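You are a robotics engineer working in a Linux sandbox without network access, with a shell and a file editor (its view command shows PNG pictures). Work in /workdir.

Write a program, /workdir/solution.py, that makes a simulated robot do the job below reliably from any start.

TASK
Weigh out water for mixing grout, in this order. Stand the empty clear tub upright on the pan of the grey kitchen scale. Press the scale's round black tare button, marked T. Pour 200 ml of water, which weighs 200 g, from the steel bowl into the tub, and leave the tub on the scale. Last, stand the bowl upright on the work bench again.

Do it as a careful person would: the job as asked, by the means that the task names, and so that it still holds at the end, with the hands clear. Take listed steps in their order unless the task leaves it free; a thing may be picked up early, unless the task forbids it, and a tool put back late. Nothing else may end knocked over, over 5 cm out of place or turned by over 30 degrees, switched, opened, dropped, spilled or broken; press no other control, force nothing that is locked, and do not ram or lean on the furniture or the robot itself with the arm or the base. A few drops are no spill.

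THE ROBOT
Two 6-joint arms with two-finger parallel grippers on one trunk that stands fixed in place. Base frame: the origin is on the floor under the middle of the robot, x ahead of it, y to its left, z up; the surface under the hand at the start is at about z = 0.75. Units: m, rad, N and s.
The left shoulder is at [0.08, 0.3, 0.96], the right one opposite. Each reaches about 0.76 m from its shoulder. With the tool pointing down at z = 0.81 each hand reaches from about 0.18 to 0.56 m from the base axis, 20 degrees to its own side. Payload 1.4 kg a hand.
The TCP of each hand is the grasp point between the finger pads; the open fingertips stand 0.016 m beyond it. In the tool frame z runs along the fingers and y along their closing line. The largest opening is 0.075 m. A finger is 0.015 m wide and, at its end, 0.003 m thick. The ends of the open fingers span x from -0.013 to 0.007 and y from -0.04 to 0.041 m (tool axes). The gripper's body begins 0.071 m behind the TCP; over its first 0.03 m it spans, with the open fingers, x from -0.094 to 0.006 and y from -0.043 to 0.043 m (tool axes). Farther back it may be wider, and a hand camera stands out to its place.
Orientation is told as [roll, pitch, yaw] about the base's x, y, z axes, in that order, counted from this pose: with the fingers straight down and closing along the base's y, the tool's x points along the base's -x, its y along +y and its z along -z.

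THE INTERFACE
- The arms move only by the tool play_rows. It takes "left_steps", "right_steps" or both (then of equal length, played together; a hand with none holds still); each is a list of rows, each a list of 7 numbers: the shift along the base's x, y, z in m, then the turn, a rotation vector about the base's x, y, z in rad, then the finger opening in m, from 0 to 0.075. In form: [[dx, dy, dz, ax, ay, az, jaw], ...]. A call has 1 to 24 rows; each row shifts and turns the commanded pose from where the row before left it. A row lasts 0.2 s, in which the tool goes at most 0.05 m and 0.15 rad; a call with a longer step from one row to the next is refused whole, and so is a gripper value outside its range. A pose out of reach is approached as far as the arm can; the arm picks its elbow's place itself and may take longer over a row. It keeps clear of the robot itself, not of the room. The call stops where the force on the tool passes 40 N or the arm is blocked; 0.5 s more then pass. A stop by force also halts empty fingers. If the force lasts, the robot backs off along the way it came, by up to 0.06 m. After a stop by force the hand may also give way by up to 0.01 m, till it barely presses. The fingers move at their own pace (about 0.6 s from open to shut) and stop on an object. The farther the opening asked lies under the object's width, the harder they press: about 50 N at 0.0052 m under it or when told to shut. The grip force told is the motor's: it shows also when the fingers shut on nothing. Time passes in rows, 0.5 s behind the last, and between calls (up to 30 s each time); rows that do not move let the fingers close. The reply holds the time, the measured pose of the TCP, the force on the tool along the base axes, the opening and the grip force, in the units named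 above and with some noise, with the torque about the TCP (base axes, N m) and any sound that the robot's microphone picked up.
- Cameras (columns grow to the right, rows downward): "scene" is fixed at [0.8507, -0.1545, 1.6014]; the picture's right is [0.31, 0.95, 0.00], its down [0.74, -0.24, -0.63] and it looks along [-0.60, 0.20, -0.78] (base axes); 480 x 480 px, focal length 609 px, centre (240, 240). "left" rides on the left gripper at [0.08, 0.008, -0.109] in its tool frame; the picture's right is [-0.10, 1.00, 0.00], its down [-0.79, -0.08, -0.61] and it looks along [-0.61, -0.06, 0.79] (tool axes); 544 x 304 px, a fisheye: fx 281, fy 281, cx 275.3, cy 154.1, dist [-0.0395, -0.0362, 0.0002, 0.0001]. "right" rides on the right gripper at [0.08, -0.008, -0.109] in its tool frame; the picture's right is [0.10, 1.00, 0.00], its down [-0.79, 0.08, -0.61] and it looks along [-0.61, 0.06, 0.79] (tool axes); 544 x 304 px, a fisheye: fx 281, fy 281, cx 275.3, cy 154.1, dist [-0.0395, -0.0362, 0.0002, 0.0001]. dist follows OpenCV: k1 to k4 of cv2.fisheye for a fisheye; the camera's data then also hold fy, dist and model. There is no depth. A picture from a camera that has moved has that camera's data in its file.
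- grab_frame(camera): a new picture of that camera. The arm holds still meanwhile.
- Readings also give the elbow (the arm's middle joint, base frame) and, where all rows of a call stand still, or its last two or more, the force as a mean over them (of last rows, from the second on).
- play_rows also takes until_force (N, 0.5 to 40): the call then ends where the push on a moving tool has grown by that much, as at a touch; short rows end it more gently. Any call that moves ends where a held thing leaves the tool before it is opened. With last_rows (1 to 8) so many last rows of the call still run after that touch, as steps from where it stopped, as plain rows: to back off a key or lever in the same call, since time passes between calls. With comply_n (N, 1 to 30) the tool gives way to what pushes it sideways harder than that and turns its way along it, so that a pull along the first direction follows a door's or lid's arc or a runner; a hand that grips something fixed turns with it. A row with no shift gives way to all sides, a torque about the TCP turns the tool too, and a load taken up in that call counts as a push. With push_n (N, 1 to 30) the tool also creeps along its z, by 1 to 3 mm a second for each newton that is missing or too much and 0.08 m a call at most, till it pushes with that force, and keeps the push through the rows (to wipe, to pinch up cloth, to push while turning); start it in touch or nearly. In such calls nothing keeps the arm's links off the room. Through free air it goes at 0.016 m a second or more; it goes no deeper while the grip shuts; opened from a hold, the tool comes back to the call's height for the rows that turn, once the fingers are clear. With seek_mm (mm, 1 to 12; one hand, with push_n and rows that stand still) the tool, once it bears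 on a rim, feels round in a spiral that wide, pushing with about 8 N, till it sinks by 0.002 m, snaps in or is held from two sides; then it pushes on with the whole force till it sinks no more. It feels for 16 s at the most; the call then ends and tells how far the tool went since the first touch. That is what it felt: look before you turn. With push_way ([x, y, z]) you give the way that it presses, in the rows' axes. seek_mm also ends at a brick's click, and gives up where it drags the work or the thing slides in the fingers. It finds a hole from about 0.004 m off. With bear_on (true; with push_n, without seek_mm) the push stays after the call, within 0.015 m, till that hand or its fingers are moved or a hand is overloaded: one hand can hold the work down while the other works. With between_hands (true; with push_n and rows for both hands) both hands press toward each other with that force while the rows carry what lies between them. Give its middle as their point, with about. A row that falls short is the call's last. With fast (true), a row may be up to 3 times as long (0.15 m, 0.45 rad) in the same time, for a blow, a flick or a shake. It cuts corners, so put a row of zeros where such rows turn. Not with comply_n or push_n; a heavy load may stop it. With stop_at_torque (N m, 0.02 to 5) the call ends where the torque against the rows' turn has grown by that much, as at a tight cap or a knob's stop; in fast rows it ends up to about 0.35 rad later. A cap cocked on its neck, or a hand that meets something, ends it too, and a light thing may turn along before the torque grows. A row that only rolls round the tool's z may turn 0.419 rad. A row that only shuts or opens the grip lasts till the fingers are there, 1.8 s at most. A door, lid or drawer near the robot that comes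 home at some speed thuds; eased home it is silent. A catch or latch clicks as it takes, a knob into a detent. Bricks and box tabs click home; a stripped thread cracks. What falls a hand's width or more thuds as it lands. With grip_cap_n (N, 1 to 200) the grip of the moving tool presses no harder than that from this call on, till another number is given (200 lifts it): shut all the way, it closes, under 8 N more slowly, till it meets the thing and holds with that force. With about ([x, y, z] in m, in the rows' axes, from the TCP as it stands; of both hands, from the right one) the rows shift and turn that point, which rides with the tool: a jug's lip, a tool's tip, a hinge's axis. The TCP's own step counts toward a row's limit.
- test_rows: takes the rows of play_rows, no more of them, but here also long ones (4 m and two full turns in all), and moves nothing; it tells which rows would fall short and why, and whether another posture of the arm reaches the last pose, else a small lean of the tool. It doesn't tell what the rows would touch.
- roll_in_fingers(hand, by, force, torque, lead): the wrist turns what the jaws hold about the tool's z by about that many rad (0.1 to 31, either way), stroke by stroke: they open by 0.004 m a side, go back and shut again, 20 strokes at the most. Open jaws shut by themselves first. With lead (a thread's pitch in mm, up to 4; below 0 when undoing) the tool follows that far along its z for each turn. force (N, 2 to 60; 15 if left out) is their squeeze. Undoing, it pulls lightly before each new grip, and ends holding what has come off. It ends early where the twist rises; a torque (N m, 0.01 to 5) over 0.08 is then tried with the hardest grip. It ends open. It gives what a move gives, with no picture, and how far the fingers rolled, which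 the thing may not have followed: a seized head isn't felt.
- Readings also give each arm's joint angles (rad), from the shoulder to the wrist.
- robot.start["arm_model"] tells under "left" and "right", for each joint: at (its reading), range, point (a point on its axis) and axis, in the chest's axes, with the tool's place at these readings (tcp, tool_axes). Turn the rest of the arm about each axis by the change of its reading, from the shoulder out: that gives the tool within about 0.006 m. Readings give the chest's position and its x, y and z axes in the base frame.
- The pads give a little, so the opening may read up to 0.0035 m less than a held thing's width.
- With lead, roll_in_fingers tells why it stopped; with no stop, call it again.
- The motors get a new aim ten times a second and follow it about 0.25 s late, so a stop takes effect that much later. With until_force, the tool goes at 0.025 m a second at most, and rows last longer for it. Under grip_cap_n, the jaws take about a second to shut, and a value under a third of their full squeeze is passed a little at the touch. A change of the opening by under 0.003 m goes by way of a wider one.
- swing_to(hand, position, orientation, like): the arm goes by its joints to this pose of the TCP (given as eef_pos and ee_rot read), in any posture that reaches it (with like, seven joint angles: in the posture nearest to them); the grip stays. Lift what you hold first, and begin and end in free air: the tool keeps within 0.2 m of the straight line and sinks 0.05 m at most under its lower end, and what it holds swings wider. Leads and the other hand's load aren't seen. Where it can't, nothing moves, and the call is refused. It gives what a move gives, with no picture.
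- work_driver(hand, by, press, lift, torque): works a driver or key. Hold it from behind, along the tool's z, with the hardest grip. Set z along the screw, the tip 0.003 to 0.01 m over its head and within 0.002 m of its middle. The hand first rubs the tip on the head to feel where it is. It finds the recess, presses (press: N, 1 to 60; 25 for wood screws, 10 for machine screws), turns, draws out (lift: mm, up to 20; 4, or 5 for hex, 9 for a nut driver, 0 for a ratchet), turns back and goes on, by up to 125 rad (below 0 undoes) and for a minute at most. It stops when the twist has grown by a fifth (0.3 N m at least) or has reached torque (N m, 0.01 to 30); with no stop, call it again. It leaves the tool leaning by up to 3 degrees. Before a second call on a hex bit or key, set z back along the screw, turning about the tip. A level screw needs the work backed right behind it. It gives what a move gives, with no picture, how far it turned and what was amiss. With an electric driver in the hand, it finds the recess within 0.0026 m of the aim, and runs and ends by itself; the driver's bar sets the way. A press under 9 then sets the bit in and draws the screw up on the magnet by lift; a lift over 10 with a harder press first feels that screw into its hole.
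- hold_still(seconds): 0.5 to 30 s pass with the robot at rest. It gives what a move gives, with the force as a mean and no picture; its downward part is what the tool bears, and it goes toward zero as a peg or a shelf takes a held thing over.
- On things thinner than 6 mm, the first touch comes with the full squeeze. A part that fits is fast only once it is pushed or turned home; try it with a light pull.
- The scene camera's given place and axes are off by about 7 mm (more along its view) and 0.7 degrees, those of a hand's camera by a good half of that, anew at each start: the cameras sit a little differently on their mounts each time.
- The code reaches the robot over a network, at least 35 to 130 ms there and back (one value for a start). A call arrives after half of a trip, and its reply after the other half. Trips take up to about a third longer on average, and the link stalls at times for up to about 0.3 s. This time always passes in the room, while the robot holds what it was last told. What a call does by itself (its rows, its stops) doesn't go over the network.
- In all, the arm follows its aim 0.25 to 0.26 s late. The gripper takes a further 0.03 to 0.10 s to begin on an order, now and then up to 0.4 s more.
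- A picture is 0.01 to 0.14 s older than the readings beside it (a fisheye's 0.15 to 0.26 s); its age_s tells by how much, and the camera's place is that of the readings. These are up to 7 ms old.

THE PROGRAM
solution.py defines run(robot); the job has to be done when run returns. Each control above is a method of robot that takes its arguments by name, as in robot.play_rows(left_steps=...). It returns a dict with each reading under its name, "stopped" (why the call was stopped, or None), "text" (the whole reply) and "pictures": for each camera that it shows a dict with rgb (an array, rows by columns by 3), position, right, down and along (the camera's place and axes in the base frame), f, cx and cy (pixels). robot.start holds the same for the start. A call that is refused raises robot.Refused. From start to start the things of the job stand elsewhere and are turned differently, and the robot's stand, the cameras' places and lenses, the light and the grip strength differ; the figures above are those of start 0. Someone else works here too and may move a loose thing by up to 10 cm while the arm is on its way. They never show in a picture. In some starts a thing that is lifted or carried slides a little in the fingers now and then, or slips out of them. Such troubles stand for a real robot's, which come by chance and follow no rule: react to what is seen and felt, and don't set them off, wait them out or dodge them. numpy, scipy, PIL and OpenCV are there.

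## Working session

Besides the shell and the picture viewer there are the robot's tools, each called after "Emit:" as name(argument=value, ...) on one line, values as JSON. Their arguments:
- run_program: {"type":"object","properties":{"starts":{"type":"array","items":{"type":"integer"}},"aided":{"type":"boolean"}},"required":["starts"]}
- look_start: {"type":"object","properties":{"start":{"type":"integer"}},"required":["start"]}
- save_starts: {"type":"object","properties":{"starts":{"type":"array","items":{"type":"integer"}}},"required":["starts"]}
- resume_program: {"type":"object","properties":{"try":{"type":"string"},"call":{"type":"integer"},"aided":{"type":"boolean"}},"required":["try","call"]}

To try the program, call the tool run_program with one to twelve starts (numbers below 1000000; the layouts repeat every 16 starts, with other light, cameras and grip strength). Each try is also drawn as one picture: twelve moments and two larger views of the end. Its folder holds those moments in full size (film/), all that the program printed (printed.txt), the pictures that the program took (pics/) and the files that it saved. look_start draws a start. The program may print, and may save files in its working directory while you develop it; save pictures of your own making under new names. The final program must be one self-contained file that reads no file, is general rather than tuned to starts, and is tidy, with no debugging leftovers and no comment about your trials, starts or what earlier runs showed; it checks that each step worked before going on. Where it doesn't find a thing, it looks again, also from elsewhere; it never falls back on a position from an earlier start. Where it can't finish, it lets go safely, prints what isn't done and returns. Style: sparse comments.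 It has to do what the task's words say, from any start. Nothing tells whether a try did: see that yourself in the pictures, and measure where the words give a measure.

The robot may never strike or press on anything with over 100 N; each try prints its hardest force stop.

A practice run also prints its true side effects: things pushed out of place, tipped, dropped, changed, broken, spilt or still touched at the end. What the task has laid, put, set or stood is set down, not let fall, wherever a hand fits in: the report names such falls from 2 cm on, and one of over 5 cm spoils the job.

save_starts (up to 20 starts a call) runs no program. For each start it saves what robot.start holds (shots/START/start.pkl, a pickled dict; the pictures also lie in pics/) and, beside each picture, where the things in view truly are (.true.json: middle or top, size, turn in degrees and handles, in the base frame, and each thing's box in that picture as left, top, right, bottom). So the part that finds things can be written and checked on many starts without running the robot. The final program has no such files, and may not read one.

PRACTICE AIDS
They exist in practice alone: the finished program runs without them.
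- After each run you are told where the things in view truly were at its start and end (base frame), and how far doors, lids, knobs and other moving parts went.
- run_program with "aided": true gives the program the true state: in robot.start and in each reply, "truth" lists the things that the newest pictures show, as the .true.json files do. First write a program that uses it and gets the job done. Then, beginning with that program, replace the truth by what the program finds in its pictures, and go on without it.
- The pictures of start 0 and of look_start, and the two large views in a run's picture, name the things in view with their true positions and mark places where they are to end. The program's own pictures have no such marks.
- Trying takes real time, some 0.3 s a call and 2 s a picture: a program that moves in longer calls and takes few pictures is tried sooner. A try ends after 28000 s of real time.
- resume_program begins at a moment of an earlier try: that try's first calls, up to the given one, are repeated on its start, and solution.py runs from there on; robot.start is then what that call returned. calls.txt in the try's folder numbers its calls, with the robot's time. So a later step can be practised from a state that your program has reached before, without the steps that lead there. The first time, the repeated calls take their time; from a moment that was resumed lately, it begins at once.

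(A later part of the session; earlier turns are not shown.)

```bash
cd /workdir/dev; cat job.py
```

```text
import numpy as np
from rig import *
from see import *
from digits import *

TARGET = 200
SURE_SCALE, SURE_TUB, SURE_BOWL, SURE_RIM = 70, 55, 55, 25
ANY_TURN = np.arange(0, np.pi, np.pi / 20)
TUB_SLIP = (0.02, 0.008, 0.012, 0.08, 0.2, 0.07)
BOWL_SLIP = (0.01, 0.006, 0.006, 0.1, 0.15, 0.06)

# Tool poses, told from the scale or its button.
RIGHT_WATCH = shift(-0.13, -0.21, 0.28) @ spin(z=0.3) @ spin(y=-0.35) @ DOWN
LEFT_WATCH = shift(-0.09, 0.21, 0.22) @ DOWN
READING_POSES = (shift(-0.1, 0.17, 0.13) @ DOWN, shift(-0.09, 0.18, 0.22) @ DOWN,
                 shift(-0.03, 0.22, 0.13) @ DOWN, shift(-0.15, 0.12, 0.17) @ spin(y=-0.2) @ DOWN)
PRESS = spin(y=-0.48) @ spin(z=2.1) @ DOWN @ shift(z=-0.016)


def rim_hold(bearing, lean):
    """A tool's pose on the bowl's rim, told from the bowl, whose x points at the lip."""
    rim = spin(z=bearing + np.pi / 2) @ shift(0.04 * (lean - 0.45), -0.085, BOWL_HEIGHT - 0.026)
    return rim @ spin(x=0.24) @ spin(y=-lean) @ DOWN


HOLDS = {"left": rim_hold(-2.72, 0.92), "right": rim_hold(-1.05, 0.58)}


class Stuck(Exception):
    """The job can't go on."""


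class Upset(Exception):
    """Something has moved or slipped; the job can go on after a fresh look."""


def up(z):
    return shift(z=z)


def standing(pose, z):
    return shift(pose[0, 3], pose[1, 3], z) @ spin(z=heading(pose))


def note(*words):
    pass


class Job:
    def __init__(self, robot):
        self.rig = Rig(robot)
        self.scale = None
        self.scene_error = None
        self.tub = shift(0.4, 0.25, BENCH)
        self.bowl = shift(0.4, -0.3, BENCH)
        self.tared = False
        self.water = 0

    # Looking

    def view(self, camera):
        if camera != "scene":
            return View(self.rig.picture(camera), self.rig.pose(camera))
        view = View(self.rig.picture(camera))
        if self.scene_error is not None:
            view.square(self.scene_error, self.scale)
        return view

    def sight_scale(self, view, sure=SURE_SCALE):
        if self.scale is None:
            guesses = grid((0.48, 0.0), 0.2, 0.25, np.arange(-0.6, 0.61, 0.1))
        else:
            guesses = grid(self.scale[:2, 3], 0.12, 0.12, heading(self.scale) + np.arange(-0.5, 0.51, 0.1))
        score, pose = view.search(SCALE, guesses, on_bench)[0]
        note("scale", view, score, pose)
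        return (score, pose) if score > sure else (0.0, None)

    def look(self, *cameras):
        """New views. The scale is found afresh, and each camera that shows it is squared with its place."""
        views = [self.view(camera) for camera in cameras]
        sights = [(view, *self.sight_scale(view)) for view in views]
        sights = [(view, score - 60, pose) for view, score, pose in sights if pose is not None]
        if sights:
            turn = spin(z=np.average([heading(pose) for _, _, pose in sights],
                                     weights=[trust * (1 if view.on_hand else 20) for view, trust, _ in sights]))
            spot = np.average([view.level_with(pose, turn)[:2, 3] for view, _, pose in sights], axis=0,
                              weights=[trust * (10 if view.squared else 1) for view, trust, _ in sights])
            fresh = shift(*spot, BENCH) @ turn
            slack = 0.008 if any(view.squared for view, _, _ in sights) else 0.025
            if self.scale is None or max(apart(fresh, self.scale), 0.15 * abs(heading(fresh) - heading(self.scale))) > slack:
                self.scale = fresh
        for view, trust, pose in sights:
            if not view.squared:
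                error = self.scale @ np.linalg.inv(pose)
                view.square(error, self.scale)
                if not view.on_hand and trust > 35:
                    self.scene_error = error
        return views

    def floor(self, poses):
        """Height of what things at these poses stand on: the bench or the scale."""
        spots = place(np.linalg.inv(self.scale), poses[..., :3, 3])
        return BENCH + SCALE_TOP * ((np.abs(spots[..., 0]) < 0.11) & (np.abs(spots[..., 1]) < 0.085))

    def find(self, shape, views, around, reach=0.13):
        """Where the views best agree that the thing stands; None if they are not sure of any place."""
        sure, turns = (SURE_TUB, ANY_TURN) if shape is TUB else (SURE_BOWL, [0.0])
        noise, guesses = 0.6 * sure, grid(around[:2, 3], reach, reach, turns)
        fits = [[(max(score - noise, 0), view.level_with(pose, spin(z=heading(pose))), view.squared)
                 for score, pose in view.search(shape, guesses, self.floor, 4)] for view in views]
        groups = [[near[0] for others in fits if (near := [f for f in others if apart(f[1], pose) < 0.03])]
                  for own in fits for _, pose, _ in own]
        group = max(groups, key=lambda group: sum(trust for trust, _, _ in group))
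        note("find", views, [[round(f[0] + noise) for f in own] for own in fits], [(g[0] + noise, *g[1:]) for g in group])
        if noise + sum(trust for trust, _, _ in group) < sure:
            return None
        best = max(group, key=lambda found: found[0])[1].copy()
        best[:2, 3] = np.average([pose[:2, 3] for _, pose, _ in group], axis=0,
                                 weights=[trust ** 2 * (1 if squared else 0.2) for trust, _, squared in group])
        return standing(best, self.floor(best))

    def survey(self, shape, around):
        """Looks for a thing from one place after another."""
        for left, right in (((0.3, 0.43), (0.32, -0.25)), ((0.3, 0.12), (0.27, -0.45)),
                            ((0.4, 0.3), (0.36, -0.1)), ((0.24, 0.33), (0.26, -0.33))):
            self.rise()
            self.rig.move(left=[shift(*left, 0.98) @ DOWN],
                          right=[shift(*right, 1.03) @ spin(z=0.3) @ spin(y=-0.35) @ DOWN], rest=1)
            views = self.look("scene", "left", "right")
            if self.scale is not None and (pose := self.find(shape, views, around, 0.22)) is not None:
                return pose
        raise Stuck("the %s can't be found" % ("scale" if self.scale is None else "tub" if shape is TUB else "bowl"))

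    def rise(self):
        """Takes both empty hands straight up, clear of everything; their next move shuts the fingers."""
        rig = self.rig
        rig.sag = {hand: np.zeros(6) for hand in HANDS}
        low = {hand: [up(0.95 - aim[2, 3]) @ aim] for hand, aim in rig.aim.items() if aim[2, 3] < 0.94}
        if low:
            rig.move(**low, speed=0.02)
        rig.jaw = dict.fromkeys(HANDS, 0.0)
        if rig.aim["left"][1, 3] < -0.12:
            rig.move(left=[shift(0.29, 0.0, 0.98) @ spin(z=-0.9) @ spin(y=-0.4) @ DOWN])

    def watch(self):
        """Both hands stand back, and all three cameras look at the scale."""
        self.rise()
        self.rig.move(left=[self.scale @ LEFT_WATCH], right=[self.scale @ RIGHT_WATCH], rest=1)
        return self.look("scene", "left", "right")

    def grams(self, views):
        readings = [read_display(view, self.scale) for view in views]
        note("grams", views, readings)
        likeness, grams = max(readings)
        return grams if likeness > LEGIBLE else self.face_display()[1]

    def face_display(self):
        """Takes the left camera to where it reads the display well: the scale's pose as seen, and the grams."""
        for legible in (LEGIBLE + 0.05, LEGIBLE):
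            for pose in READING_POSES:
                self.rig.move(left=[self.scale @ pose], rest=1)
                view = self.view("left")
                _, seen = self.sight_scale(view)
                if seen is not None:
                    likeness, grams = read_display(view, seen)
                    note("display", view, likeness, grams)
                    if likeness > legible:
                        return seen, grams
        raise Stuck("the display can't be read")

    def regard(self, hand, shape, hold, *cameras):
        """The hold (the tool's pose told from the thing), measured anew if the cameras can."""
        if self.rig.gap(hand) < 0.004:
            raise Upset("the %s slipped out of the fingers" % ("tub" if shape is TUB else "bowl"))
        views = [view for view in self.look(*cameras) if view.squared]
        give, sure = (TUB_SLIP, SURE_TUB) if shape is TUB else (BOWL_SLIP, SURE_BOWL)
        if views:
            tool = self.rig.pose(hand)
            score, pose = fit_held(shape, views, tool @ np.linalg.inv(hold), tool, give)
            note("held", views, score, pose, tool @ np.linalg.inv(hold))
            if score > sure:
                return np.linalg.inv(pose) @ tool
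        return hold

    # The tub

    def tub_on_pan(self, views):
        tub = self.find(TUB, views, self.tub)
        self.tub = tub if tub is not None else self.survey(TUB, self.tub)
        return apart(self.tub, self.scale @ PAN) < 0.018

    def stand_tub(self):
        if self.scale is None:
            self.tub = self.survey(TUB, self.tub)
        elif self.tub_on_pan(self.watch()):
            return
        self.tared = False
        self.carry_tub()
        views = self.watch()
        if not self.tub_on_pan(views):
            raise Upset("the tub doesn't stand on the pan")

    def tub_grip(self):
        """A hold on the wall that faces left, and the tub's pose on the pan with that wall to the left."""
        astray = np.abs((heading(self.tub) + np.arange(4) * np.pi / 2 - 1.4 + np.pi) % (2 * np.pi) - np.pi)
        for side in np.argsort(astray)[:2]:
            for pitch in (-0.4, -0.15):
                turn = spin(z=(side - 1) * np.pi / 2)
                wall = turn @ shift(0, TUB_HALF[side % 2] - 0.012, TUB_HEIGHT - 0.035)
                hold = wall @ spin(x=-0.15) @ spin(y=pitch) @ DOWN
                if self.rig.reaches(left=[up(0.11) @ self.tub @ hold, self.tub @ hold]):
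                    return hold, PAN @ turn.T
        raise Stuck("the tub is out of reach")

    def reach_tub(self):
        """Puts the open fingers astride a wall, after a last look from just above it."""
        rig = self.rig
        for _ in range(4):
            hold, _ = self.tub_grip()
            rig.jaw["left"] = 0.075
            rig.move(left=[up(0.11) @ self.tub @ hold, up(0.08) @ self.tub @ hold],
                     right=[self.scale @ RIGHT_WATCH], rest=1)
            before, tub = self.tub, self.find(TUB, self.look("scene", "right"), self.tub)
            self.tub = tub if tub is not None else self.survey(TUB, self.tub)
            turned = (heading(self.tub) - heading(before) + np.pi / 4) % (np.pi / 2) - np.pi / 4
            if tub is not None and apart(tub, before) < 0.015 and abs(turned) < 0.15:
                hold, on_pan = self.tub_grip()
                rig.move(left=[up(0.07) @ self.tub @ hold, self.tub @ hold], speed=0.012, rest=1)
                return hold, on_pan
            rig.move(left=[up(0.02) @ rig.aim["left"]])
        raise Upset("the tub doesn't stay where it was seen")

    def carry_tub(self):
        rig = self.rig
        hold, on_pan = self.reach_tub()
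        rig.grip(0.0, "left")
        try:
            lifted = standing(self.tub, BENCH + 0.065)
            rig.move(left=[lifted @ hold], speed=0.012, rest=1)
            rig.trim("left", lifted @ hold, speed=0.012, rest=1)
            hold = self.regard("left", TUB, hold, "scene", "right")
            rig.move(left=[lifted @ hold, up(0.045) @ self.scale @ on_pan @ hold], speed=0.018, rest=1)
            self.tub = self.scale @ on_pan
            hold = self.regard("left", TUB, hold, "scene", "right")
            self.tub = self.scale @ on_pan
            rig.move(left=[up(0.035) @ self.tub @ hold], speed=0.012, rest=1)
            rig.trim("left", up(0.035) @ self.tub @ hold, speed=0.012)
            rig.sag["left"][2] = 0.0
            rig.move(left=[up(-0.008) @ self.tub @ hold], speed=0.005, rest=1)
        finally:
            rig.grip(0.06, "left")

    # The tare button

    def tare(self):
        rig = self.rig
        button = self.scale @ BUTTON
        way_in = [button @ shift(-0.02, -0.04, 0.19) @ spin(y=-0.3) @ spin(z=1.2) @ DOWN,
                  button @ shift(-0.02, 0.03, 0.13) @ PRESS, button @ shift(-0.01, 0.04, 0.06) @ PRESS]
        rig.move(right=way_in, rest=1)
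        for aside in ((0, 0), (-0.006, 0), (0, -0.006), (0, 0.006)):
            view = self.view("right")
            _, seen = self.sight_scale(view, 55)
            if seen is None or apart(seen, self.scale) > 0.04:
                break
            button[:3, 3] = (view.level_with(seen, self.scale) @ BUTTON)[:3, 3]
            clicked = self.press(button @ shift(*aside))
            rig.move(right=[up(0.02) @ button @ PRESS, way_in[-1]], speed=0.015, rest=1)
            if clicked:
                break
        rig.sag["right"] = np.zeros(6)
        rig.move(right=way_in[1::-1])
        views = self.watch()
        self.tared = abs(self.grams(views)) <= 1
        if not self.tared:
            raise Upset("the scale isn't tared")
        return views

    def press(self, button):
        rig = self.rig
        above = up(0.018) @ button @ PRESS
        rig.move(right=[up(0.012) @ above, above], speed=0.012, rest=1)
        rig.sag["right"][:3] += (above - rig.pose("right"))[:3, 3]
        rig.move(right=[up(-0.006) @ above], speed=0.006)
        for depth in (0.002, 0.005, 0.008, 0.012, 0.016):
            rig.move(right=[up(-depth) @ button @ PRESS], speed=0.005)
            if "click" in rig.state["text"]:
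                return True
        return False

    # The bowl

    def bowl_turn(self, hands):
        """The bowl's pose, turned so that these hands reach their holds."""
        for turn in (-0.55, -0.75, -0.35, -0.15, 0.1):
            bowl = shift(*self.bowl[:2, 3], BENCH) @ spin(z=turn)
            if self.rig.reaches(**{hand: [up(z) @ bowl @ HOLDS[hand] for z in (0.15, -0.012)] for hand in hands}):
                return bowl
        raise Stuck("the bowl is out of reach")

    def sight_bowl(self, hand):
        """Where that hand has to be told the bowl stands, by its own camera; None if it isn't seen there."""
        view = self.view(hand)
        score, seen = view.search(BOWL, grid(self.bowl[:2, 3], 0.04, 0.04, [0.0]), on_bench)[0]
        spot = view.level_with(seen, spin(z=heading(seen)))
        note("find", [view], [[round(score)]], [(score, spot, False)])
        if score > SURE_RIM and apart(spot, self.bowl) < 0.03:
            return shift(*spot[:3, 3]) @ spin(z=heading(self.bowl))

    def take_bowl(self, *hands):
        """Grips the rim with these hands, after a last look from just above it."""
        rig = self.rig
        self.bowl = self.bowl_turn(hands)
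        for hand in hands:
            rig.jaw[hand] = 0.055
            rig.move(**{hand: [up(z) @ self.bowl @ HOLDS[hand] for z in (0.15, 0.065)]}, rest=1)
        spots = {hand: self.sight_bowl(hand) for hand in hands}
        if any(spot is None for spot in spots.values()):
            raise Upset("the bowl isn't where it was seen")
        for z in (0.05, 0.0):
            rig.move(**{hand: [up(z) @ spot @ HOLDS[hand]] for hand, spot in spots.items()}, speed=0.01, rest=1)
        rig.grip(0.0, *hands)
        if min(map(rig.gap, hands)) < 0.009:
            rig.grip(0.05, *hands)
            raise Upset("the bowl can't be gripped")
        return Load(rig, self.bowl, hands)

    def bring(self, load, pose, **pace):
        if not (load.move(pose, rest=1, **pace) and load.trim(pose)) or load.has_slid():
            raise Upset("the bowl has slid in the fingers")

    def set_down(self, load, pose):
        load.move(up(0.02) @ pose, speed=0.01)
        load.sag = np.zeros(6)
        load.move(up(-0.004) @ pose, speed=0.004, rate=0.015, rest=1)
        self.rig.grip(0.05, *load.told)
        self.bowl = pose

    def locate_bowl(self, views):
        bowl = self.find(BOWL, views, self.bowl, 0.22)
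        self.bowl = bowl if bowl is not None else self.survey(BOWL, self.bowl)

    def draw_bowl_near(self, views):
        """Moves the bowl, just over the bench, to where both hands reach it."""
        spot = shift(max(0.378, self.scale[0, 3] - 0.1), self.scale[1, 3] - 0.235, BENCH)
        self.locate_bowl(views)
        for _ in range(3):
            if apart(self.bowl, spot) < 0.025:
                return
            load = self.take_bowl("right")
            try:
                self.bring(load, up(0.025) @ self.bowl, speed=0.006)
                load.move(up(0.025) @ spot @ spin(z=heading(self.bowl)), speed=0.008)
            finally:
                self.set_down(load, standing(stepped(load.aim, -load.sag), BENCH))
            self.locate_bowl(self.watch())
        raise Upset("the bowl can't be drawn near")

    def pouring(self, tub, tilt):
        """The bowl's pose with its lip over the tub; the lip comes down as the bowl tilts."""
        turn = np.interp(tub[0, 3], (0.44, 0.54), (-0.4, -0.2))
        lip = shift(*tub[:3, 3]) @ spin(z=turn) @ shift(-0.022, 0.012, TUB_HEIGHT + max(0.04, 0.12 - 0.115 * tilt))
        return lip @ spin(y=tilt) @ shift(-BOWL_RADIUS, 0, -BOWL_HEIGHT)

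    def add_water(self, views):
        self.draw_bowl_near(views)
        load, home = self.take_bowl("right", "left"), self.bowl
        passed = []
        try:
            for pose in (up(0.04) @ home, up(0.17) @ home, up(0.005) @ self.pouring(self.tub, 0.0)):
                self.bring(load, pose, speed=0.012 if passed else 0.006)
                passed.append(pose)
            self.pour(load)
        finally:
            for pose in passed[::-1]:
                load.move(pose, rest=1)
                load.trim(pose)
            self.set_down(load, home)

    def pour(self, load):
        """Tilts the bowl by the display. The last grams follow a pause, as only a reading at rest is true."""
        rig = self.rig
        tub, tilt = self.tub, 0.0

        def tip(to, pace=0.03):
            nonlocal tilt
            way = np.linspace(tilt, to, max(int(np.ceil(abs(to - tilt) / pace)), 1) + 1)[1:]
            load.move(*[self.pouring(tub, angle) for angle in way], speed=0.02, rate=0.1)
            tilt = to

        def weigh():
            nonlocal seen
            for _ in range(3):
                view = self.view("right")
                score, seen = view.follow(SCALE, seen)
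                likeness, grams = read_display(view, seen)
                note("weigh", view, likeness, grams, tilt, score, seen)
                if load.has_slid():
                    raise Upset("the bowl has slid in the fingers")
                if likeness > LEGIBLE:
                    return grams
            raise Upset("the display can't be read")

        def trickle(goal, first_step, fastest):
            past = [(rig.state["t"] - 1.0, self.water)] * 2
            while tilt < 1.2:
                grams, now = weigh(), rig.state["t"]
                flow = max(grams - past[-2][1], 0) / (now - past[-2][0])
                past.append((now, grams))
                if grams + 0.9 * flow >= goal:
                    return
                wanted = np.clip((goal - grams) / 3, 2.5 if goal == TARGET else 7.0, fastest)
                more = np.clip(0.0008 * wanted + 0.001 * (wanted - flow), -0.03, 0.018)
                tip(tilt + (first_step if grams < self.water + 2 else more))
            raise Stuck("the bowl holds too little water")

        try:
            tip(0.44)
            load.trim(self.pouring(tub, tilt))
            view = self.view("right")
            _, seen = self.sight_scale(view, 35)
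            if seen is None or apart(seen, self.scale) > 0.05:
                raise Upset("the scale isn't where it was seen")
            if abs(weigh() - self.water) > 3:
                raise Upset("the scale's reading has changed")
            for _ in range(6):
                if self.water < TARGET - 40:
                    trickle(TARGET - 4, 0.03, 16.0)
                else:
                    trickle(TARGET, 0.008, 6.0)
                last = tilt
                tip(last - 0.12, 0.06)
                rig.wait(2.0)
                self.water = weigh()
                if self.water >= TARGET - 2:
                    break
                tip(last - 0.015)
        finally:
            tip(0.0)

    def work(self):
        self.stand_tub()
        views = self.watch() if self.tared else self.tare()
        self.water = self.grams(views)
        if self.water < TARGET - 4:
            self.add_water(views)
            views = self.watch()
        print("The scale shows %d g." % self.grams(views))


def run(robot):
    job = Job(robot)
    for _ in range(6):
        try:
            return job.work()
        except Upset as why:
            trouble = why
            note("upset", str(why))
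        except Stuck as why:
            trouble = why
            break
    job.rise()
    print("Not done:", trouble)
```

```bash
cd /workdir/dev; cat see.py digits.py
```

```text
import cv2
import numpy as np
from scipy import ndimage
from scipy.spatial.transform import Rotation
from rig import *

BENCH = 0.75
SCALE_TOP = 0.018
DISPLAY = shift(-0.086, 0.0, SCALE_TOP)
BUTTON = shift(-0.086, -0.055, SCALE_TOP + 0.003)
PAN = shift(0.018, 0.0, SCALE_TOP)
TUB_HALF = (0.088, 0.081)
TUB_HEIGHT = 0.116
BOWL_RADIUS = 0.094
BOWL_HEIGHT = 0.09


def corners(half_x, half_y, radius, z, count):
    """Points round the corners of a level rectangle, anticlockwise."""
    angles = (np.arange(count) + 0.5) * 2 * np.pi / count
    out = np.column_stack([np.cos(angles), np.sin(angles)])
    return np.column_stack([np.sign(out) * (half_x - radius, half_y - radius) + radius * out, np.full(count, z)])


def ring(half_x, half_y, radius, z, spacing):
    """Short strokes, evenly spaced along such a rectangle."""
    path = corners(half_x, half_y, radius, z, 128)
    path = np.vstack([path, path[:1]])
    run = np.r_[0, np.cumsum(np.linalg.norm(np.diff(path, axis=0), axis=1))]
    at = np.linspace(0, run[-1], round(run[-1] / spacing), endpoint=False)[:, None] + (0, 0.001)
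    return np.dstack([np.interp(at, run, axis) for axis in path.T])


class Shape:
    """Strokes along a thing's edges. Each weighs three signs: lighter inside, redder inside, any edge."""

    def __init__(self, *parts):
        self.strokes = np.concatenate([strokes for strokes, _ in parts]).astype(np.float32)
        self.weights = np.concatenate([np.tile(w, (len(strokes), 1)) for strokes, w in parts]).astype(np.float32)

    def seen_from(self, eyes):
        return self.strokes, self.weights


class Tub(Shape):
    """A clear tub shows other edges on the side that faces the camera, and its walls' outline."""

    def __init__(self, *parts, foot, top, wall):
        super().__init__(*[(strokes, near) for strokes, near, _ in parts])
        self.behind = Shape(*[(strokes, far) for strokes, _, far in parts]).weights
        self.foot, self.top, self.wall = foot.astype(np.float32), top.astype(np.float32), np.float32(wall)

    def seen_from(self, eyes):
        along = self.strokes[:, 1] - self.strokes[:, 0]
        outward = np.cross(along, np.float32([0, 0, 1])) * 1000 + np.float32([0, 0, -0.1])
        facing = eyes @ outward.T > (outward * self.strokes[:, 0]).sum(1)
        weights = np.where(facing[..., None], self.weights, self.behind)
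        outward = np.cross(np.roll(self.foot, -1, 0) - self.foot, self.top - self.foot)
        facing = (eyes @ outward.T > (outward * self.foot).sum(1)).astype(int)
        change = facing - np.roll(facing, 1, 1)
        at = np.float32(np.linspace(0.05, 0.9, 11)[:, None] + (0, 0.01))[..., None]
        sides = [self.foot[i, None, None] + (self.top - self.foot)[i, None, None] * way
                 for i, way in ((change.argmin(1), at), (change.argmax(1), at[:, ::-1]))]
        walls = np.broadcast_to(facing.any(1)[:, None, None] * self.wall, (len(eyes), 2 * len(at), 3))
        strokes = np.broadcast_to(self.strokes, (len(eyes), *self.strokes.shape))
        return np.concatenate([strokes, *sides], 1), np.concatenate([weights, walls], 1)


SCALE = Shape((ring(0.109, 0.0845, 0.018, SCALE_TOP, 0.01), (0.0, -0.6, 0.5)),
              (place(DISPLAY, ring(0.0115, 0.03, 0.001, 0.0, 0.005)), (0.5, -0.5, 0.0)),
              (place(BUTTON, ring(0.009, 0.009, 0.009, 0.0, 0.003)), (-1.0, 0.0, 0.0)))
BOWL = Shape((ring(*[BOWL_RADIUS] * 3, 0.089, 0.007), (0.15, -0.3, 0.8)),
             (ring(*[0.087] * 3, 0.088, 0.01), (-0.7, 0.0, 0.2)),
             (ring(*[0.04] * 3, 0.016, 0.01), (0.4, 0.0, 0.0)))
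def make_tub(g, w):
    return Tub((ring(g[0], g[1], g[2], g[3], 0.012), w[0], w[1]),
          (ring(g[4], g[5], g[6], g[7], 0.012), w[2], w[3]),
          (ring(g[8], g[9], g[10], g[11], 0.01), w[4], w[5]),
          (ring(g[12], g[13], 0.008, g[14], 0.012), w[6], w[7]),
          foot=corners(g[15], g[16], g[17], 0.005, 24), top=corners(g[18], g[19], g[20], 0.105, 24), wall=w[8])
TG = [0.088, 0.081, 0.03, 0.114, 0.072, 0.065, 0.017, 0.114, 0.065, 0.057, 0.014, 0.003, 0.055, 0.048, 0.003, 0.065, 0.057, 0.014, 0.074, 0.067, 0.018]
TW = [(0.5, -0.4, 0.2), (0.2, -0.4, 0.3), (-0.3, 0.3, 0.1), (-0.6, 0.3, 0.1), (-1.0, -0.2, 0.2), (0, 0, 0), (0.3, 0, 0), (0.2, 0, 0.1), (-0.9, -0.2, 0.2)]
TUB = make_tub(TG, TW)


class View:
    """A picture, with its edges kept as fields that outlines can be laid over."""

    def __init__(self, picture, tool=None):
        self.lens = picture
        self.rgb = picture["rgb"].astype(np.float32)
        self.pose = np.eye(4)
        self.pose[:3] = np.column_stack([picture[k] for k in ("right", "down", "along", "position")])
        self.on_hand = tool is not None
        self.pivot = (tool if self.on_hand else self.pose)[:3, 3]
        self.lean = 0.05 if self.on_hand else 0.008
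        self.squared = False
        self.fields = {}

    def project(self, points):
        """Pixels of points given in the camera's axes."""
        lens = self.lens
        x, y, z = points[..., 0], points[..., 1], points[..., 2]
        if "dist" in lens:
            radius = np.sqrt(x * x + y * y) + 1e-9
            angle = np.minimum(np.arctan2(radius, z), 1.25)
            a2 = angle * angle
            k1, k2, k3, k4 = map(float, lens["dist"])
            gain = angle * (1 + a2 * (k1 + a2 * (k2 + a2 * (k3 + a2 * k4)))) / radius
        else:
            gain = 1 / np.maximum(z, 1e-3)
        return (float(lens["cx"]) + float(lens["f"]) * x * gain,
                float(lens["cy"]) + float(lens.get("fy", lens["f"])) * y * gain)

    def sample(self, image, pose, points):
        u, v = self.project(place(np.linalg.inv(self.pose) @ pose, points).astype(np.float32))
        return cv2.remap(image, u, v, cv2.INTER_CUBIC)

    def clear(self):
        """Where the picture shows the room, not the lens's border or the hand's own fingers."""
        if not self.on_hand:
            return np.ones(self.rgb.shape[:2], bool)
        grey = cv2.GaussianBlur(self.rgb.mean(2), (0, 0), 1.0)
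        dark = grey < 1.45 * np.median(grey[-25:, 200:350])
        dark[:100] = False
        blobs, _ = ndimage.label(ndimage.binary_opening(dark))
        fingers = np.isin(blobs, blobs[-25:, 200:350]) & dark
        return ~ndimage.binary_dilation(fingers | (grey < 6), iterations=3)

    def field(self, blur):
        blur = 0.0 if blur < 0.6 else 1.5 ** round(np.log(blur) / np.log(1.5))
        if not self.fields:
            level, clear = np.log(self.rgb + 12), self.clear()
            slopes = []
            for channel, width in ((level.mean(2), 0.7), (level[..., 0] - level[..., 1], 1.3)):
                dy, dx = np.gradient(cv2.GaussianBlur(channel, (0, 0), width))
                power = dx * dx + dy * dy
                usual = 0.5 * (power + cv2.GaussianBlur(power, (0, 0), 2.0)) + 2 * np.median(power[clear]) + 1e-7
                slopes.append((dx + 1j * dy) * clear / np.sqrt(usual))
            slopes.append(slopes[0] ** 2)
            self.fields[0.0] = np.array([np.dstack([s.real, s.imag]) for s in slopes], np.float32)
        if blur not in self.fields:
            self.fields[blur] = [cv2.GaussianBlur(f, (0, 0), blur) * np.float32(np.hypot(1, 0.5 * blur))
                                 for f in self.fields[0.0]]
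        return self.fields[blur]

    def signs(self, strokes, local, blur):
        ends = strokes.reshape(*strokes.shape[:-3], -1, 3) @ local[:, :3, :3].transpose(0, 2, 1) + local[:, None, :3, 3]
        u, v = self.project(ends)
        inward = (v[:, 1::2] - v[:, ::2]) - 1j * (u[:, 1::2] - u[:, ::2])
        inward /= np.abs(inward) + 1e-9
        u, v = np.ascontiguousarray(u[:, ::2]), np.ascontiguousarray(v[:, ::2])
        pixels = blur * self.lens["f"] / np.linalg.norm(local[:, :3, 3].mean(0))
        found = [cv2.remap(f, u, v, cv2.INTER_LINEAR) for f in self.field(pixels)]
        return np.stack([f[..., 0] * way.real + f[..., 1] * way.imag
                         for f, way in zip(found, (inward, inward, inward * inward))], -1)

    def match(self, shape, poses, blur):
        """How well the shape's edges lie on the picture's, for each of the poses."""
        values = []
        for first in range(0, len(poses), 1000):
            local = (np.linalg.inv(self.pose) @ poses[first:first + 1000]).astype(np.float32)
            strokes, weights = shape.seen_from(-np.einsum("nij,ni->nj", local[:, :3, :3], local[:, :3, 3]))
            values.append((self.signs(strokes, local, blur) * weights).sum((1, 2)))
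        return np.concatenate(values)

    def level_with(self, pose, rotation):
        """Where a thing seen at that pose is, given its true rotation: the rest is the camera's error."""
        error = np.eye(4)
        error[:3, :3] = rotation[:3, :3] @ pose[:3, :3].T
        return shift(*self.pivot) @ error @ shift(*-self.pivot) @ pose

    def square(self, error, landmark):
        """Takes out the camera's error as it showed at the landmark."""
        self.pose, self.pivot = error @ self.pose, landmark[:3, 3]
        self.lean, self.squared = 0.015, True

    def follow(self, shape, pose):
        """Fits a thing anew near the pose at which the last picture showed it: (score, pose as seen)."""
        give = (0.004, 0.004, 0.003, 0.01, 0.01, 0.015)

        def oddness(poses):
            moves = np.linalg.inv(pose) @ poses
            return ((np.c_[moves[:, :3, 3], Rotation.from_matrix(moves[:, :3, :3]).as_rotvec()] / give) ** 2).sum(1)

        return fit(shape, [self], pose, pose, np.multiply(give, 0.7), oddness, 100)

    def search(self, shape, guesses, floor, count=3):
        """Fits of a standing thing, best first, from the best guesses on a grid: (score, pose as seen)."""

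        def oddness(poses):
            up, offset = poses[:, :3, 2], poses[:, :3, 3] - self.pivot
            height = self.pivot[2] + (up * offset).sum(1) - floor(poses)
            return (up[:, :2] ** 2).sum(1) / self.lean ** 2 + (height / (0.01 if self.on_hand and not self.squared else 0.006)) ** 2

        poses = guesses.reshape(-1, 4, 4).copy()
        poses[:, 2, 3] = floor(poses)
        value = self.match(shape, poses, 0.003).reshape(guesses.shape[:3])
        peaks = np.flatnonzero(value == ndimage.maximum_filter(value, 5))
        lean = min(self.lean, 0.035)
        fits = [fit(shape, [self], guess, guess, (0.007, 0.007, 0.005, lean, lean, 0.07), oddness)
                for guess in poses[peaks[np.argsort(-value.ravel()[peaks])[:count]]]]
        return sorted(fits, key=lambda found: -found[0])


def offsets(steps):
    poses = np.tile(np.eye(4), (len(steps), 1, 1))
    poses[:, :3, :3] = Rotation.from_rotvec(steps[:, 3:]).as_matrix()
    poses[:, :3, 3] = steps[:, :3]
    return poses


def grid(centre, reach_x, reach_y, turns):
    xs, ys = (centre[k] + np.arange(-reach, reach + 0.004, 0.007) for k, reach in enumerate((reach_x, reach_y)))
    steps = np.stack(np.meshgrid(xs, ys, 0, 0, 0, turns, indexing="ij"), -1)
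    return offsets(steps.reshape(-1, 6)).reshape(len(xs), len(ys), -1, 4, 4)


def fit(shape, views, guess, frame, spread, oddness, count=200):
    """Shifts and turns the guess in that frame till the shape lies best on the pictures: (score, pose)."""
    random = np.random.default_rng(0)
    inside = np.linalg.inv(frame) @ guess

    def worth(steps, blur):
        poses = frame @ offsets(steps) @ inside
        return sum(view.match(shape, poses, blur) for view in views) - 20 * np.log1p(oddness(poses) / 20), poses

    mean, scatter = np.zeros(6), np.diag(np.square(spread))
    for blur in np.geomspace(min(0.6 * spread[0], 0.006), 0.0005, 18):
        tries = random.multivariate_normal(mean, scatter, count)
        best = tries[np.argsort(-worth(tries, blur)[0])[:20]]
        scatter = 0.4 * scatter + 0.6 * (best - mean).T @ (best - mean) / len(best)
        mean = best.mean(0)
    scores, poses = worth(mean[None], 0.0)
    return float(scores[0]), poses[0]


def fit_held(shape, views, expected, tool, give):
    """Like fit, for a thing that may have slid or turned in the fingers by about give (tool axes)."""
    back = np.linalg.inv(expected) @ tool

    def oddness(poses):
        slips = np.linalg.inv(tool) @ poses @ back
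        return ((np.c_[slips[:, :3, 3], Rotation.from_matrix(slips[:, :3, :3]).as_rotvec()] / give) ** 2).sum(1)

    guesses = [tool @ spin(y=turn) @ np.linalg.inv(back) for turn in (0.0, -0.25, 0.25)]
    return max((fit(shape, views, guess, tool, np.multiply(give, 0.7), oddness, 400) for guess in guesses),
               key=lambda found: found[0])


def heading(pose):
    return np.arctan2(pose[1, 0], pose[0, 0])


def lean(pose):
    return np.arccos(min(pose[2, 2], 1.0))


def apart(a, b):
    return np.linalg.norm((a - b)[:2, 3])


def on_bench(poses):
    return np.full(len(poses), BENCH)
import cv2
import numpy as np
from see import *

FONT = (
    " .+###+.   :##+    :+###+.  :####+.     :##. .+#####:  .+###+. :######+. :####+:  :####+.          ",
    " +#+.+#:  +###+   .##::+#: :##::+#:    :###. .##:...   +#+::+: .::::+##..##:.:#+..##:.+#:          ",
    ".#+. .#+..:.:#+   .+:  .#+..:.  :#+   .++##. .#+.     .#+.  ..      :#: :#+. .#+.:#+  .#+. .+++:++:",
    ":#+  .+#.   :#+        :#+      :#:   ++:+#. .##:::.  :#+....      .#+. .+#. :#+ :#+  .+#..+#+:+##:",
    ":#+  .+#.   :#+       .##:    :+#+.  :+:.+#. .######: :##+##+.     +#:   :####+. :#+. :##.:#+. .+#:",
    ":#+  .+#.   :#+      :##:    .+##+. .+:  +#. .++:.:#+.:##:.:#+.   .#+    :#++++: .+#++###.:#:   +#:",
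    ":#+  .+#.   :#+     :##:       .:#+.+#:..+#:.     .+#::#+  .+#.   +#:   :#+. .+#. .:++:++.+#:   :#:",
    ".#+. .++.   :#+    :#+.    ...  .+#.+#######: .   .+#::#+  .+#.  .##.   +#:  .+#:     .++.+#+. .+#:",
    ".+#: :#+    :#+.  .##:. .  :#+. :#+..:..:+#+.:#+. :#+..+#. :#+.  :#+    :#+. .##..++..:#: :##:.:##:",
    " :##+#+. .:+###++::######+..+#####:      +#. .+##+##:  :##+##:   :#:    .+#++##: .+####+. .:##++##:",
    "  :++:.  .:++++++..:::::+:. .:++:.       ::.  .:++:.    .:+:.    :+:     .:++:.   .:++:.   .::..+#:",
    "                                                                                           .:. .+#:",
    "                                                                                          .+#+:+#+ ",
    "                                                                                           .:+++:. ",
)
LEGIBLE = 0.87
INK = np.pad(np.float32([[" .:+#".index(dot) for dot in row] for row in FONT]), ((1, 1), (0, 0)))
GLYPHS = [cv2.resize(cell, (18, 32)) for cell in np.hsplit(INK, 11)]


def read_display(view, scale):
    """How clearly the display shows a number (1 at best), and that number."""
    readings = []
    for minus, count in ((0, 1), (0, 2), (0, 3), (11, 1), (11, 2), (11, 3)):
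        width = minus + 18 * count + 29
        pitch = min(0.000667, 0.0517 / width)
        across, down = np.meshgrid(np.arange(-48, 49) * pitch, np.arange(-20, 20) * pitch)
        grey = view.sample(view.rgb, scale @ DISPLAY, np.dstack([-down, -across, 0 * down])).mean(2)
        paper = cv2.blur(cv2.morphologyEx(grey, cv2.MORPH_CLOSE, np.ones((11, 11))), (7, 7))
        ink = (1 - grey / np.maximum(paper, 1)) * (np.abs(across) < 0.0285) * (np.abs(down) < 0.0108)
        ink = np.pad(ink, ((0, 0), (4, 4))).astype(np.float32)
        maps = np.array([cv2.matchTemplate(ink, glyph, cv2.TM_CCOEFF_NORMED) for glyph in GLYPHS])
        left = (97 - width) // 2
        cells = [left + minus + 18 * k for k in range(count)]
        unit = left + width - 19
        total = maps[10, :, unit:unit + 9] + sum(maps[:10, :, x:x + 9].max(0) for x in cells)
        dy, dx = np.unravel_index(total.argmax(), total.shape)
        line = np.zeros_like(ink)
        line[dy + 14:dy + 17, left + dx + 1:left + dx + max(minus - 1, 0)] = 4
        line[dy:dy + 32, unit + dx:unit + dx + 18] = GLYPHS[10]
        value, margin = 0, 1.0
        for x in cells:
            near = maps[:10, max(dy - 1, 0):dy + 2, max(x + dx - 1, 0):x + dx + 2].max((1, 2))
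            second, digit = np.argsort(near)[-2:]
            line[dy:dy + 32, x + dx:x + dx + 18] = GLYPHS[digit]
            value, margin = 10 * value + int(digit), min(margin, near[digit] - near[second])
        likeness = cv2.matchTemplate(ink, line, cv2.TM_CCOEFF_NORMED)[0, 0]
        readings.append((float(likeness) - 3 * max(0.04 - float(margin), 0), -value if minus else value))
    return max(readings)
```

```bash
cd /workdir/dev; cat main.py exp.py rep.py pv.py slip.py; python3 rep.py 16
```

```text
"""Development only: runs job.run behind the logging proxy."""
import sys, traceback, numpy as np
import job, see
from proxy import Proxy
def run(robot, body=None):
    P=Proxy(robot)
    def strip(x):
        if isinstance(x,see.View): return 'view:'+x.lens.get('_cam','?')+str(x.lens.get('_i',''))
        if isinstance(x,(list,tuple)): return [strip(y) for y in x]
        return x
    def note(*w): P.log.append(dict(call='note',kw={},tag=w[0],truth=P.log[-1]['truth'],r={},what=strip(w[1:])))
    job.note=note
    try: (body or job.run)(P)
    except Exception: traceback.print_exc()
    finally: P.save()
from job import *
import data
def true_bowl(robot):
    return robot.truth['water bowl']
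def tell(robot, rig, tag):
    b=robot.truth['water bowl']; p=rig.pose('right')
    print(tag, rig.state['t'], 'tcp-centre', np.round((p[:3,3]-b['centre'])*1000).astype(int), 'z', b['centre'][2], 'tilt', b['tilt'], 'yaw', b['yaw'], 'rot', rig.state['right_ee_rot'], 'gap', rig.gap('right'), 'g', rig.state['right_gripper_force'], 'Fz', rig.state['right_contact_force'][2], rig.state['stopped'] or '')
def lift(robot):
    rig=Rig(robot); rig.jaw={'left':0.0,'right':0.0}
    tell(robot,rig,'start')
    for k in range(14):
        rig.move(right=[up(0.01)@rig.aim['right']],speed=0.011); tell(robot,rig,'up')
        if rig.gap('right')<0.004: break
    for k in range(10):
        if rig.gap('right')<0.004: break
        rig.wait(1.0); tell(robot,rig,'wait')
def tell2(robot, rig, tag):
    b=robot.truth['water bowl']
    print(tag, rig.state['t'], b['centre'], 'tilt', b['tilt'], *[(h[0], np.round((rig.pose(h)[:3,3]-b['centre'])*1000).astype(int).tolist(), rig.gap(h), rig.state[h+'_gripper_force'], rig.state[h+'_contact_force']) for h in HANDS], rig.state['stopped'] or '')
def two(robot):
    rig=Rig(robot); rig.jaw={'left':0.05,'right':0.0}
    b=robot.truth['water bowl']['centre']; B=shift(b[0],b[1],0.75)
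    def near(az,pitch): return B@spin(z=az+np.pi/2)@shift(0,-0.087,0.065)@spin(x=0.25)@spin(y=pitch)@DOWN
    for az,pitch in ((175,-0.65),(165,-0.65),(150,-0.65),(185,-0.65),(165,-0.9)):
        G=near(np.radians(az),pitch)
        way=[shift(0.3,0.0,1.0)@spin(z=-0.9)@spin(y=-0.3)@DOWN, up(0.1)@G]
        rows,_=rig.rows('left',way+[G,up(0.16)@G],9,9); txt=robot.test_rows(left_steps=rows)['text']; print(az,pitch,txt[:200])
        if 'would fall short' not in txt: break
    else: return
    rig.move(left=way,rest=1); tell2(robot,rig,'above')
    rig.move(left=[G],speed=0.01,rest=1); tell2(robot,rig,'at')
    for c in ('scene','left','right'): rig.picture(c)
    rig.grip('left',0.0); tell2(robot,rig,'shut')
    for k in range(18):
        rig.move(**{h:[up(0.01)@rig.aim[h]] for h in HANDS},speed=0.011); tell2(robot,rig,'up')
        if max(map(rig.gap,HANDS))<0.004: return
    for c in ('scene','left','right'): rig.picture(c)
    for k in range(3):
        rig.wait(1.5); tell2(robot,rig,'wait')
    rig.move(**{h:[shift(0.05,0.05,0)@rig.aim[h]] for h in HANDS},speed=0.011); tell2(robot,rig,'carried')
    rig.move(**{h:[shift(-0.05,-0.05,0)@rig.aim[h]] for h in HANDS},speed=0.011); tell2(robot,rig,'carried')
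    rig.move(**{h:[up(-0.18)@rig.aim[h]] for h in HANDS},speed=0.011); tell2(robot,rig,'down')
def water(robot):
    job=Job(robot); job.rig.jaw={'left':0.0,'right':0.0}
    views=job.look('scene','left','right'); job.tub=job.find(TUB,views,job.scale@PAN); job.tared=True
    try: job.add_water(views)
    except (Upset,Stuck) as why: print(why)
    print(job.grams(job.watch()))
from data import *
from see import *
import job
def e(p,t,mod=np.pi): 
    d=(p-t)[:3,3]*1000; return '(%d %d %d %d°)'%(*np.round(d),round(np.degrees((heading(p)-heading(t)+mod/2)%mod-mod/2))) if mod else '(%d %d %d)'%tuple(np.round(d))
def report(n,full=False):
    L=tr.load(n); t=0; sc=[]; W=[]; tag=''; prev={}
    for i,x in enumerate(L):
        T=poses(x['truth'])
        if x['call']!='note':
            tag=x['tag']; t=x['r'].get('t',t)
            if x['call'] in('play_rows','hold_still') and tr.extra(x['r']): print('  !',i,t,tag,[l[:150] for l in tr.extra(x['r'])])
            if 'right_finger_gap' in x['r']: st=x['r']
            continue
        w=x['what']; k=x['tag']; short=tag.replace('work.','').replace('.look','').replace('.view','').replace('stand_tub.','').replace('add_water.','')
        if k=='scale': sc.append('%s %d%s'%(w[0][5],w[1],e(w[2],T['scale']) if full and 'scale' in T else ''))
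        elif k=='find':
            key=min([k for k in('tub','bowl') if k in T],key=lambda k:apart(T[k],w[2][0][1]))
            print(i,t,short,'| scale',*sc,'|',key,[v[5:] for v in w[0]],[f[:2] for f in w[1]],*['%d%s'%(s,e(p,T[key],np.pi if key=='tub' else 0) if key in T else np.round(p[:2,3],3)) for s,p,_ in w[2]],'at',*( [np.round(T[key][:2,3],3),T[key+'tilt']] if key in T else [])); sc=[]
        elif k=='held':
            key='bowl' if 'water' in tag else 'tub'; h=up(0.045 if key=='bowl' else 0.058)
            print(i,t,short,'| scale',*sc,'| held',[v[5:] for v in w[0]],round(w[1]),*(['err',e(w[2]@h,T[key]@h,np.pi if key=='tub' else 0),'lean %d true %d'%(np.degrees(lean(w[2])),T[key+'tilt'])] if key in T else []),'vs expected',np.round(step(w[3],w[2])*[1000,1000,1000,57,57,57]).astype(int),'gap',st[('right' if key=='bowl' else 'left')+'_finger_gap']); sc=[]
        elif k=='grams': print(i,t,short,'| scale',*sc,'| grams',[(round(a,2),b) for a,b in w[1]]); sc=[]
        elif k=='display': print(i,t,'display',*sc,round(w[1],2),w[2]); sc=[]
        elif k=='weigh': W.append((t,w[3],w[2],w[1]))
        else: print(i,t,k,w)
    if W: print('pour t %.0f-%.0f, worst likeness %.2f:'%(W[0][0],W[-1][0],min(w[3] for w in W)),*['%d@%.3f'%(w[2],w[1]) if j%3==0 or j>len(W)-4 else w[2] for j,w in enumerate(W)])
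    C=[x for x in L if 'wall' in x]; ph={}
    for a,b in zip(C,C[1:]): k=('pour' if '.pour' in b['tag'] else 'rest')+('pic' if b['call']=='grab_frame' else ''); ph[k]=ph.get(k,0)+b['wall']-a['wall']
    print({k:round(v) for k,v in ph.items()},'end',t,'calls',sum(x['call']!='note' for x in L),'pictures',sum(x['call']=='grab_frame' for x in L))
def up(z): return shift(z=z)
if __name__=='__main__':
    for n in sys.argv[1:]:
        if n[0].isdigit():
            for d in tr.names(n): print('==',d[14:]); report(d,'f' in sys.argv)
from t2 import *
ims=[]
for a in sys.argv[2:]:
    n,ii=a.split(':'); L=tr.load(n)
    for i in ii.split(','):
        i=max(k for k in range(int(i)+1) if L[k]['call']=='grab_frame'); x=L[i]; c=x['kw']['camera']; im=x['r']['pictures'][c]['rgb'].copy()
        if c!='scene': im=np.ascontiguousarray(im[::-1,::-1])
        cv2.putText(im,f"{n}:{i} {x['tag'][-40:]}",(4,14),0,0.45,(255,255,0),1); ims.append(im)
sheet(ims,int(sys.argv[1]),'/workdir/pics/v.png')
from data import *
from see import *
def show(n,a=0,b=10**6,hand='right',key='bowl'):
    L=tr.load(n)
    for i,x in enumerate(L):
        if not a<=i<=b or x['call'] not in('play_rows','hold_still'): continue
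        r=x['r']; T=poses(x['truth'])
        t=[v for k,v in x['truth'].items() if k.startswith('water' if key=='bowl' else 'reject')]
        rows=x['kw'].get(hand+'_steps')
        print(i,r['t'],x['tag'][-22:],len(rows) if rows else 0,'pos',r[hand+'_eef_pos'],'rot',r[hand+'_ee_rot'],'gap',r[hand+'_finger_gap'],'g',r[hand+'_gripper_force'],'F',r[hand+'_contact_force'],np.round(T[key][:3,3],3) if key in T else '',T.get(key+'tilt'))
if __name__=='__main__': show(sys.argv[1],int(sys.argv[2]),int(sys.argv[3]))
== 016_start3
7 103.1 look | scale s 99 l 122 r 121 | tub ['scene1', 'left2', 'right3'] [[73, 48], [73, 57], [87, 72]] 73(5 2 5 1°) 73(4 -4 -6 0°) 87(7 6 -3 0°) at [ 0.444 -0.033] 0
8 103.1 look | scale | bowl ['scene1', 'left2', 'right3'] [[103, 33], [90, 55], [93, 34]] 103(-5 -11 -6) 89(5 -13 -9) 92(5 -2 0) at [ 0.357 -0.229] 0
12 114.1 draw_bowl_near.take_bowl.sight_bowl | scale | bowl ['right11'] [[74]] 73(0 3 -2) at [ 0.357 -0.229] 0
30 133.0 draw_bowl_near.watch | scale s 100 l 122 r 124 | bowl ['scene24', 'left25', 'right26'] [[100, 34], [81, 52], [80, 33]] 100(2 -6 -2) 81(5 -11 -7) 79(6 -4 0) at [ 0.38  -0.236] 0
35 143.6 take_bowl.sight_bowl | scale | bowl ['right34'] [[65]] 65(-1 3 -1) at [ 0.38  -0.236] 0
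37 143.6 take_bowl.sight_bowl | scale | bowl ['left36'] [[53]] 53(-9 -3 -4) at [ 0.38  -0.236] 0
76 199.1 watch | scale r 73 s 100 l 123 r 124 | grams [(0.94, 0), (0.94, 0), (0.95, 0)]
pour t 168-168, worst likeness 0.33: 2@0.440 2@0.440 2@0.440
{'restpic': 19, 'rest': 342, 'pour': 68, 'pourpic': 17} end 199.1 calls 57 pictures 16
```

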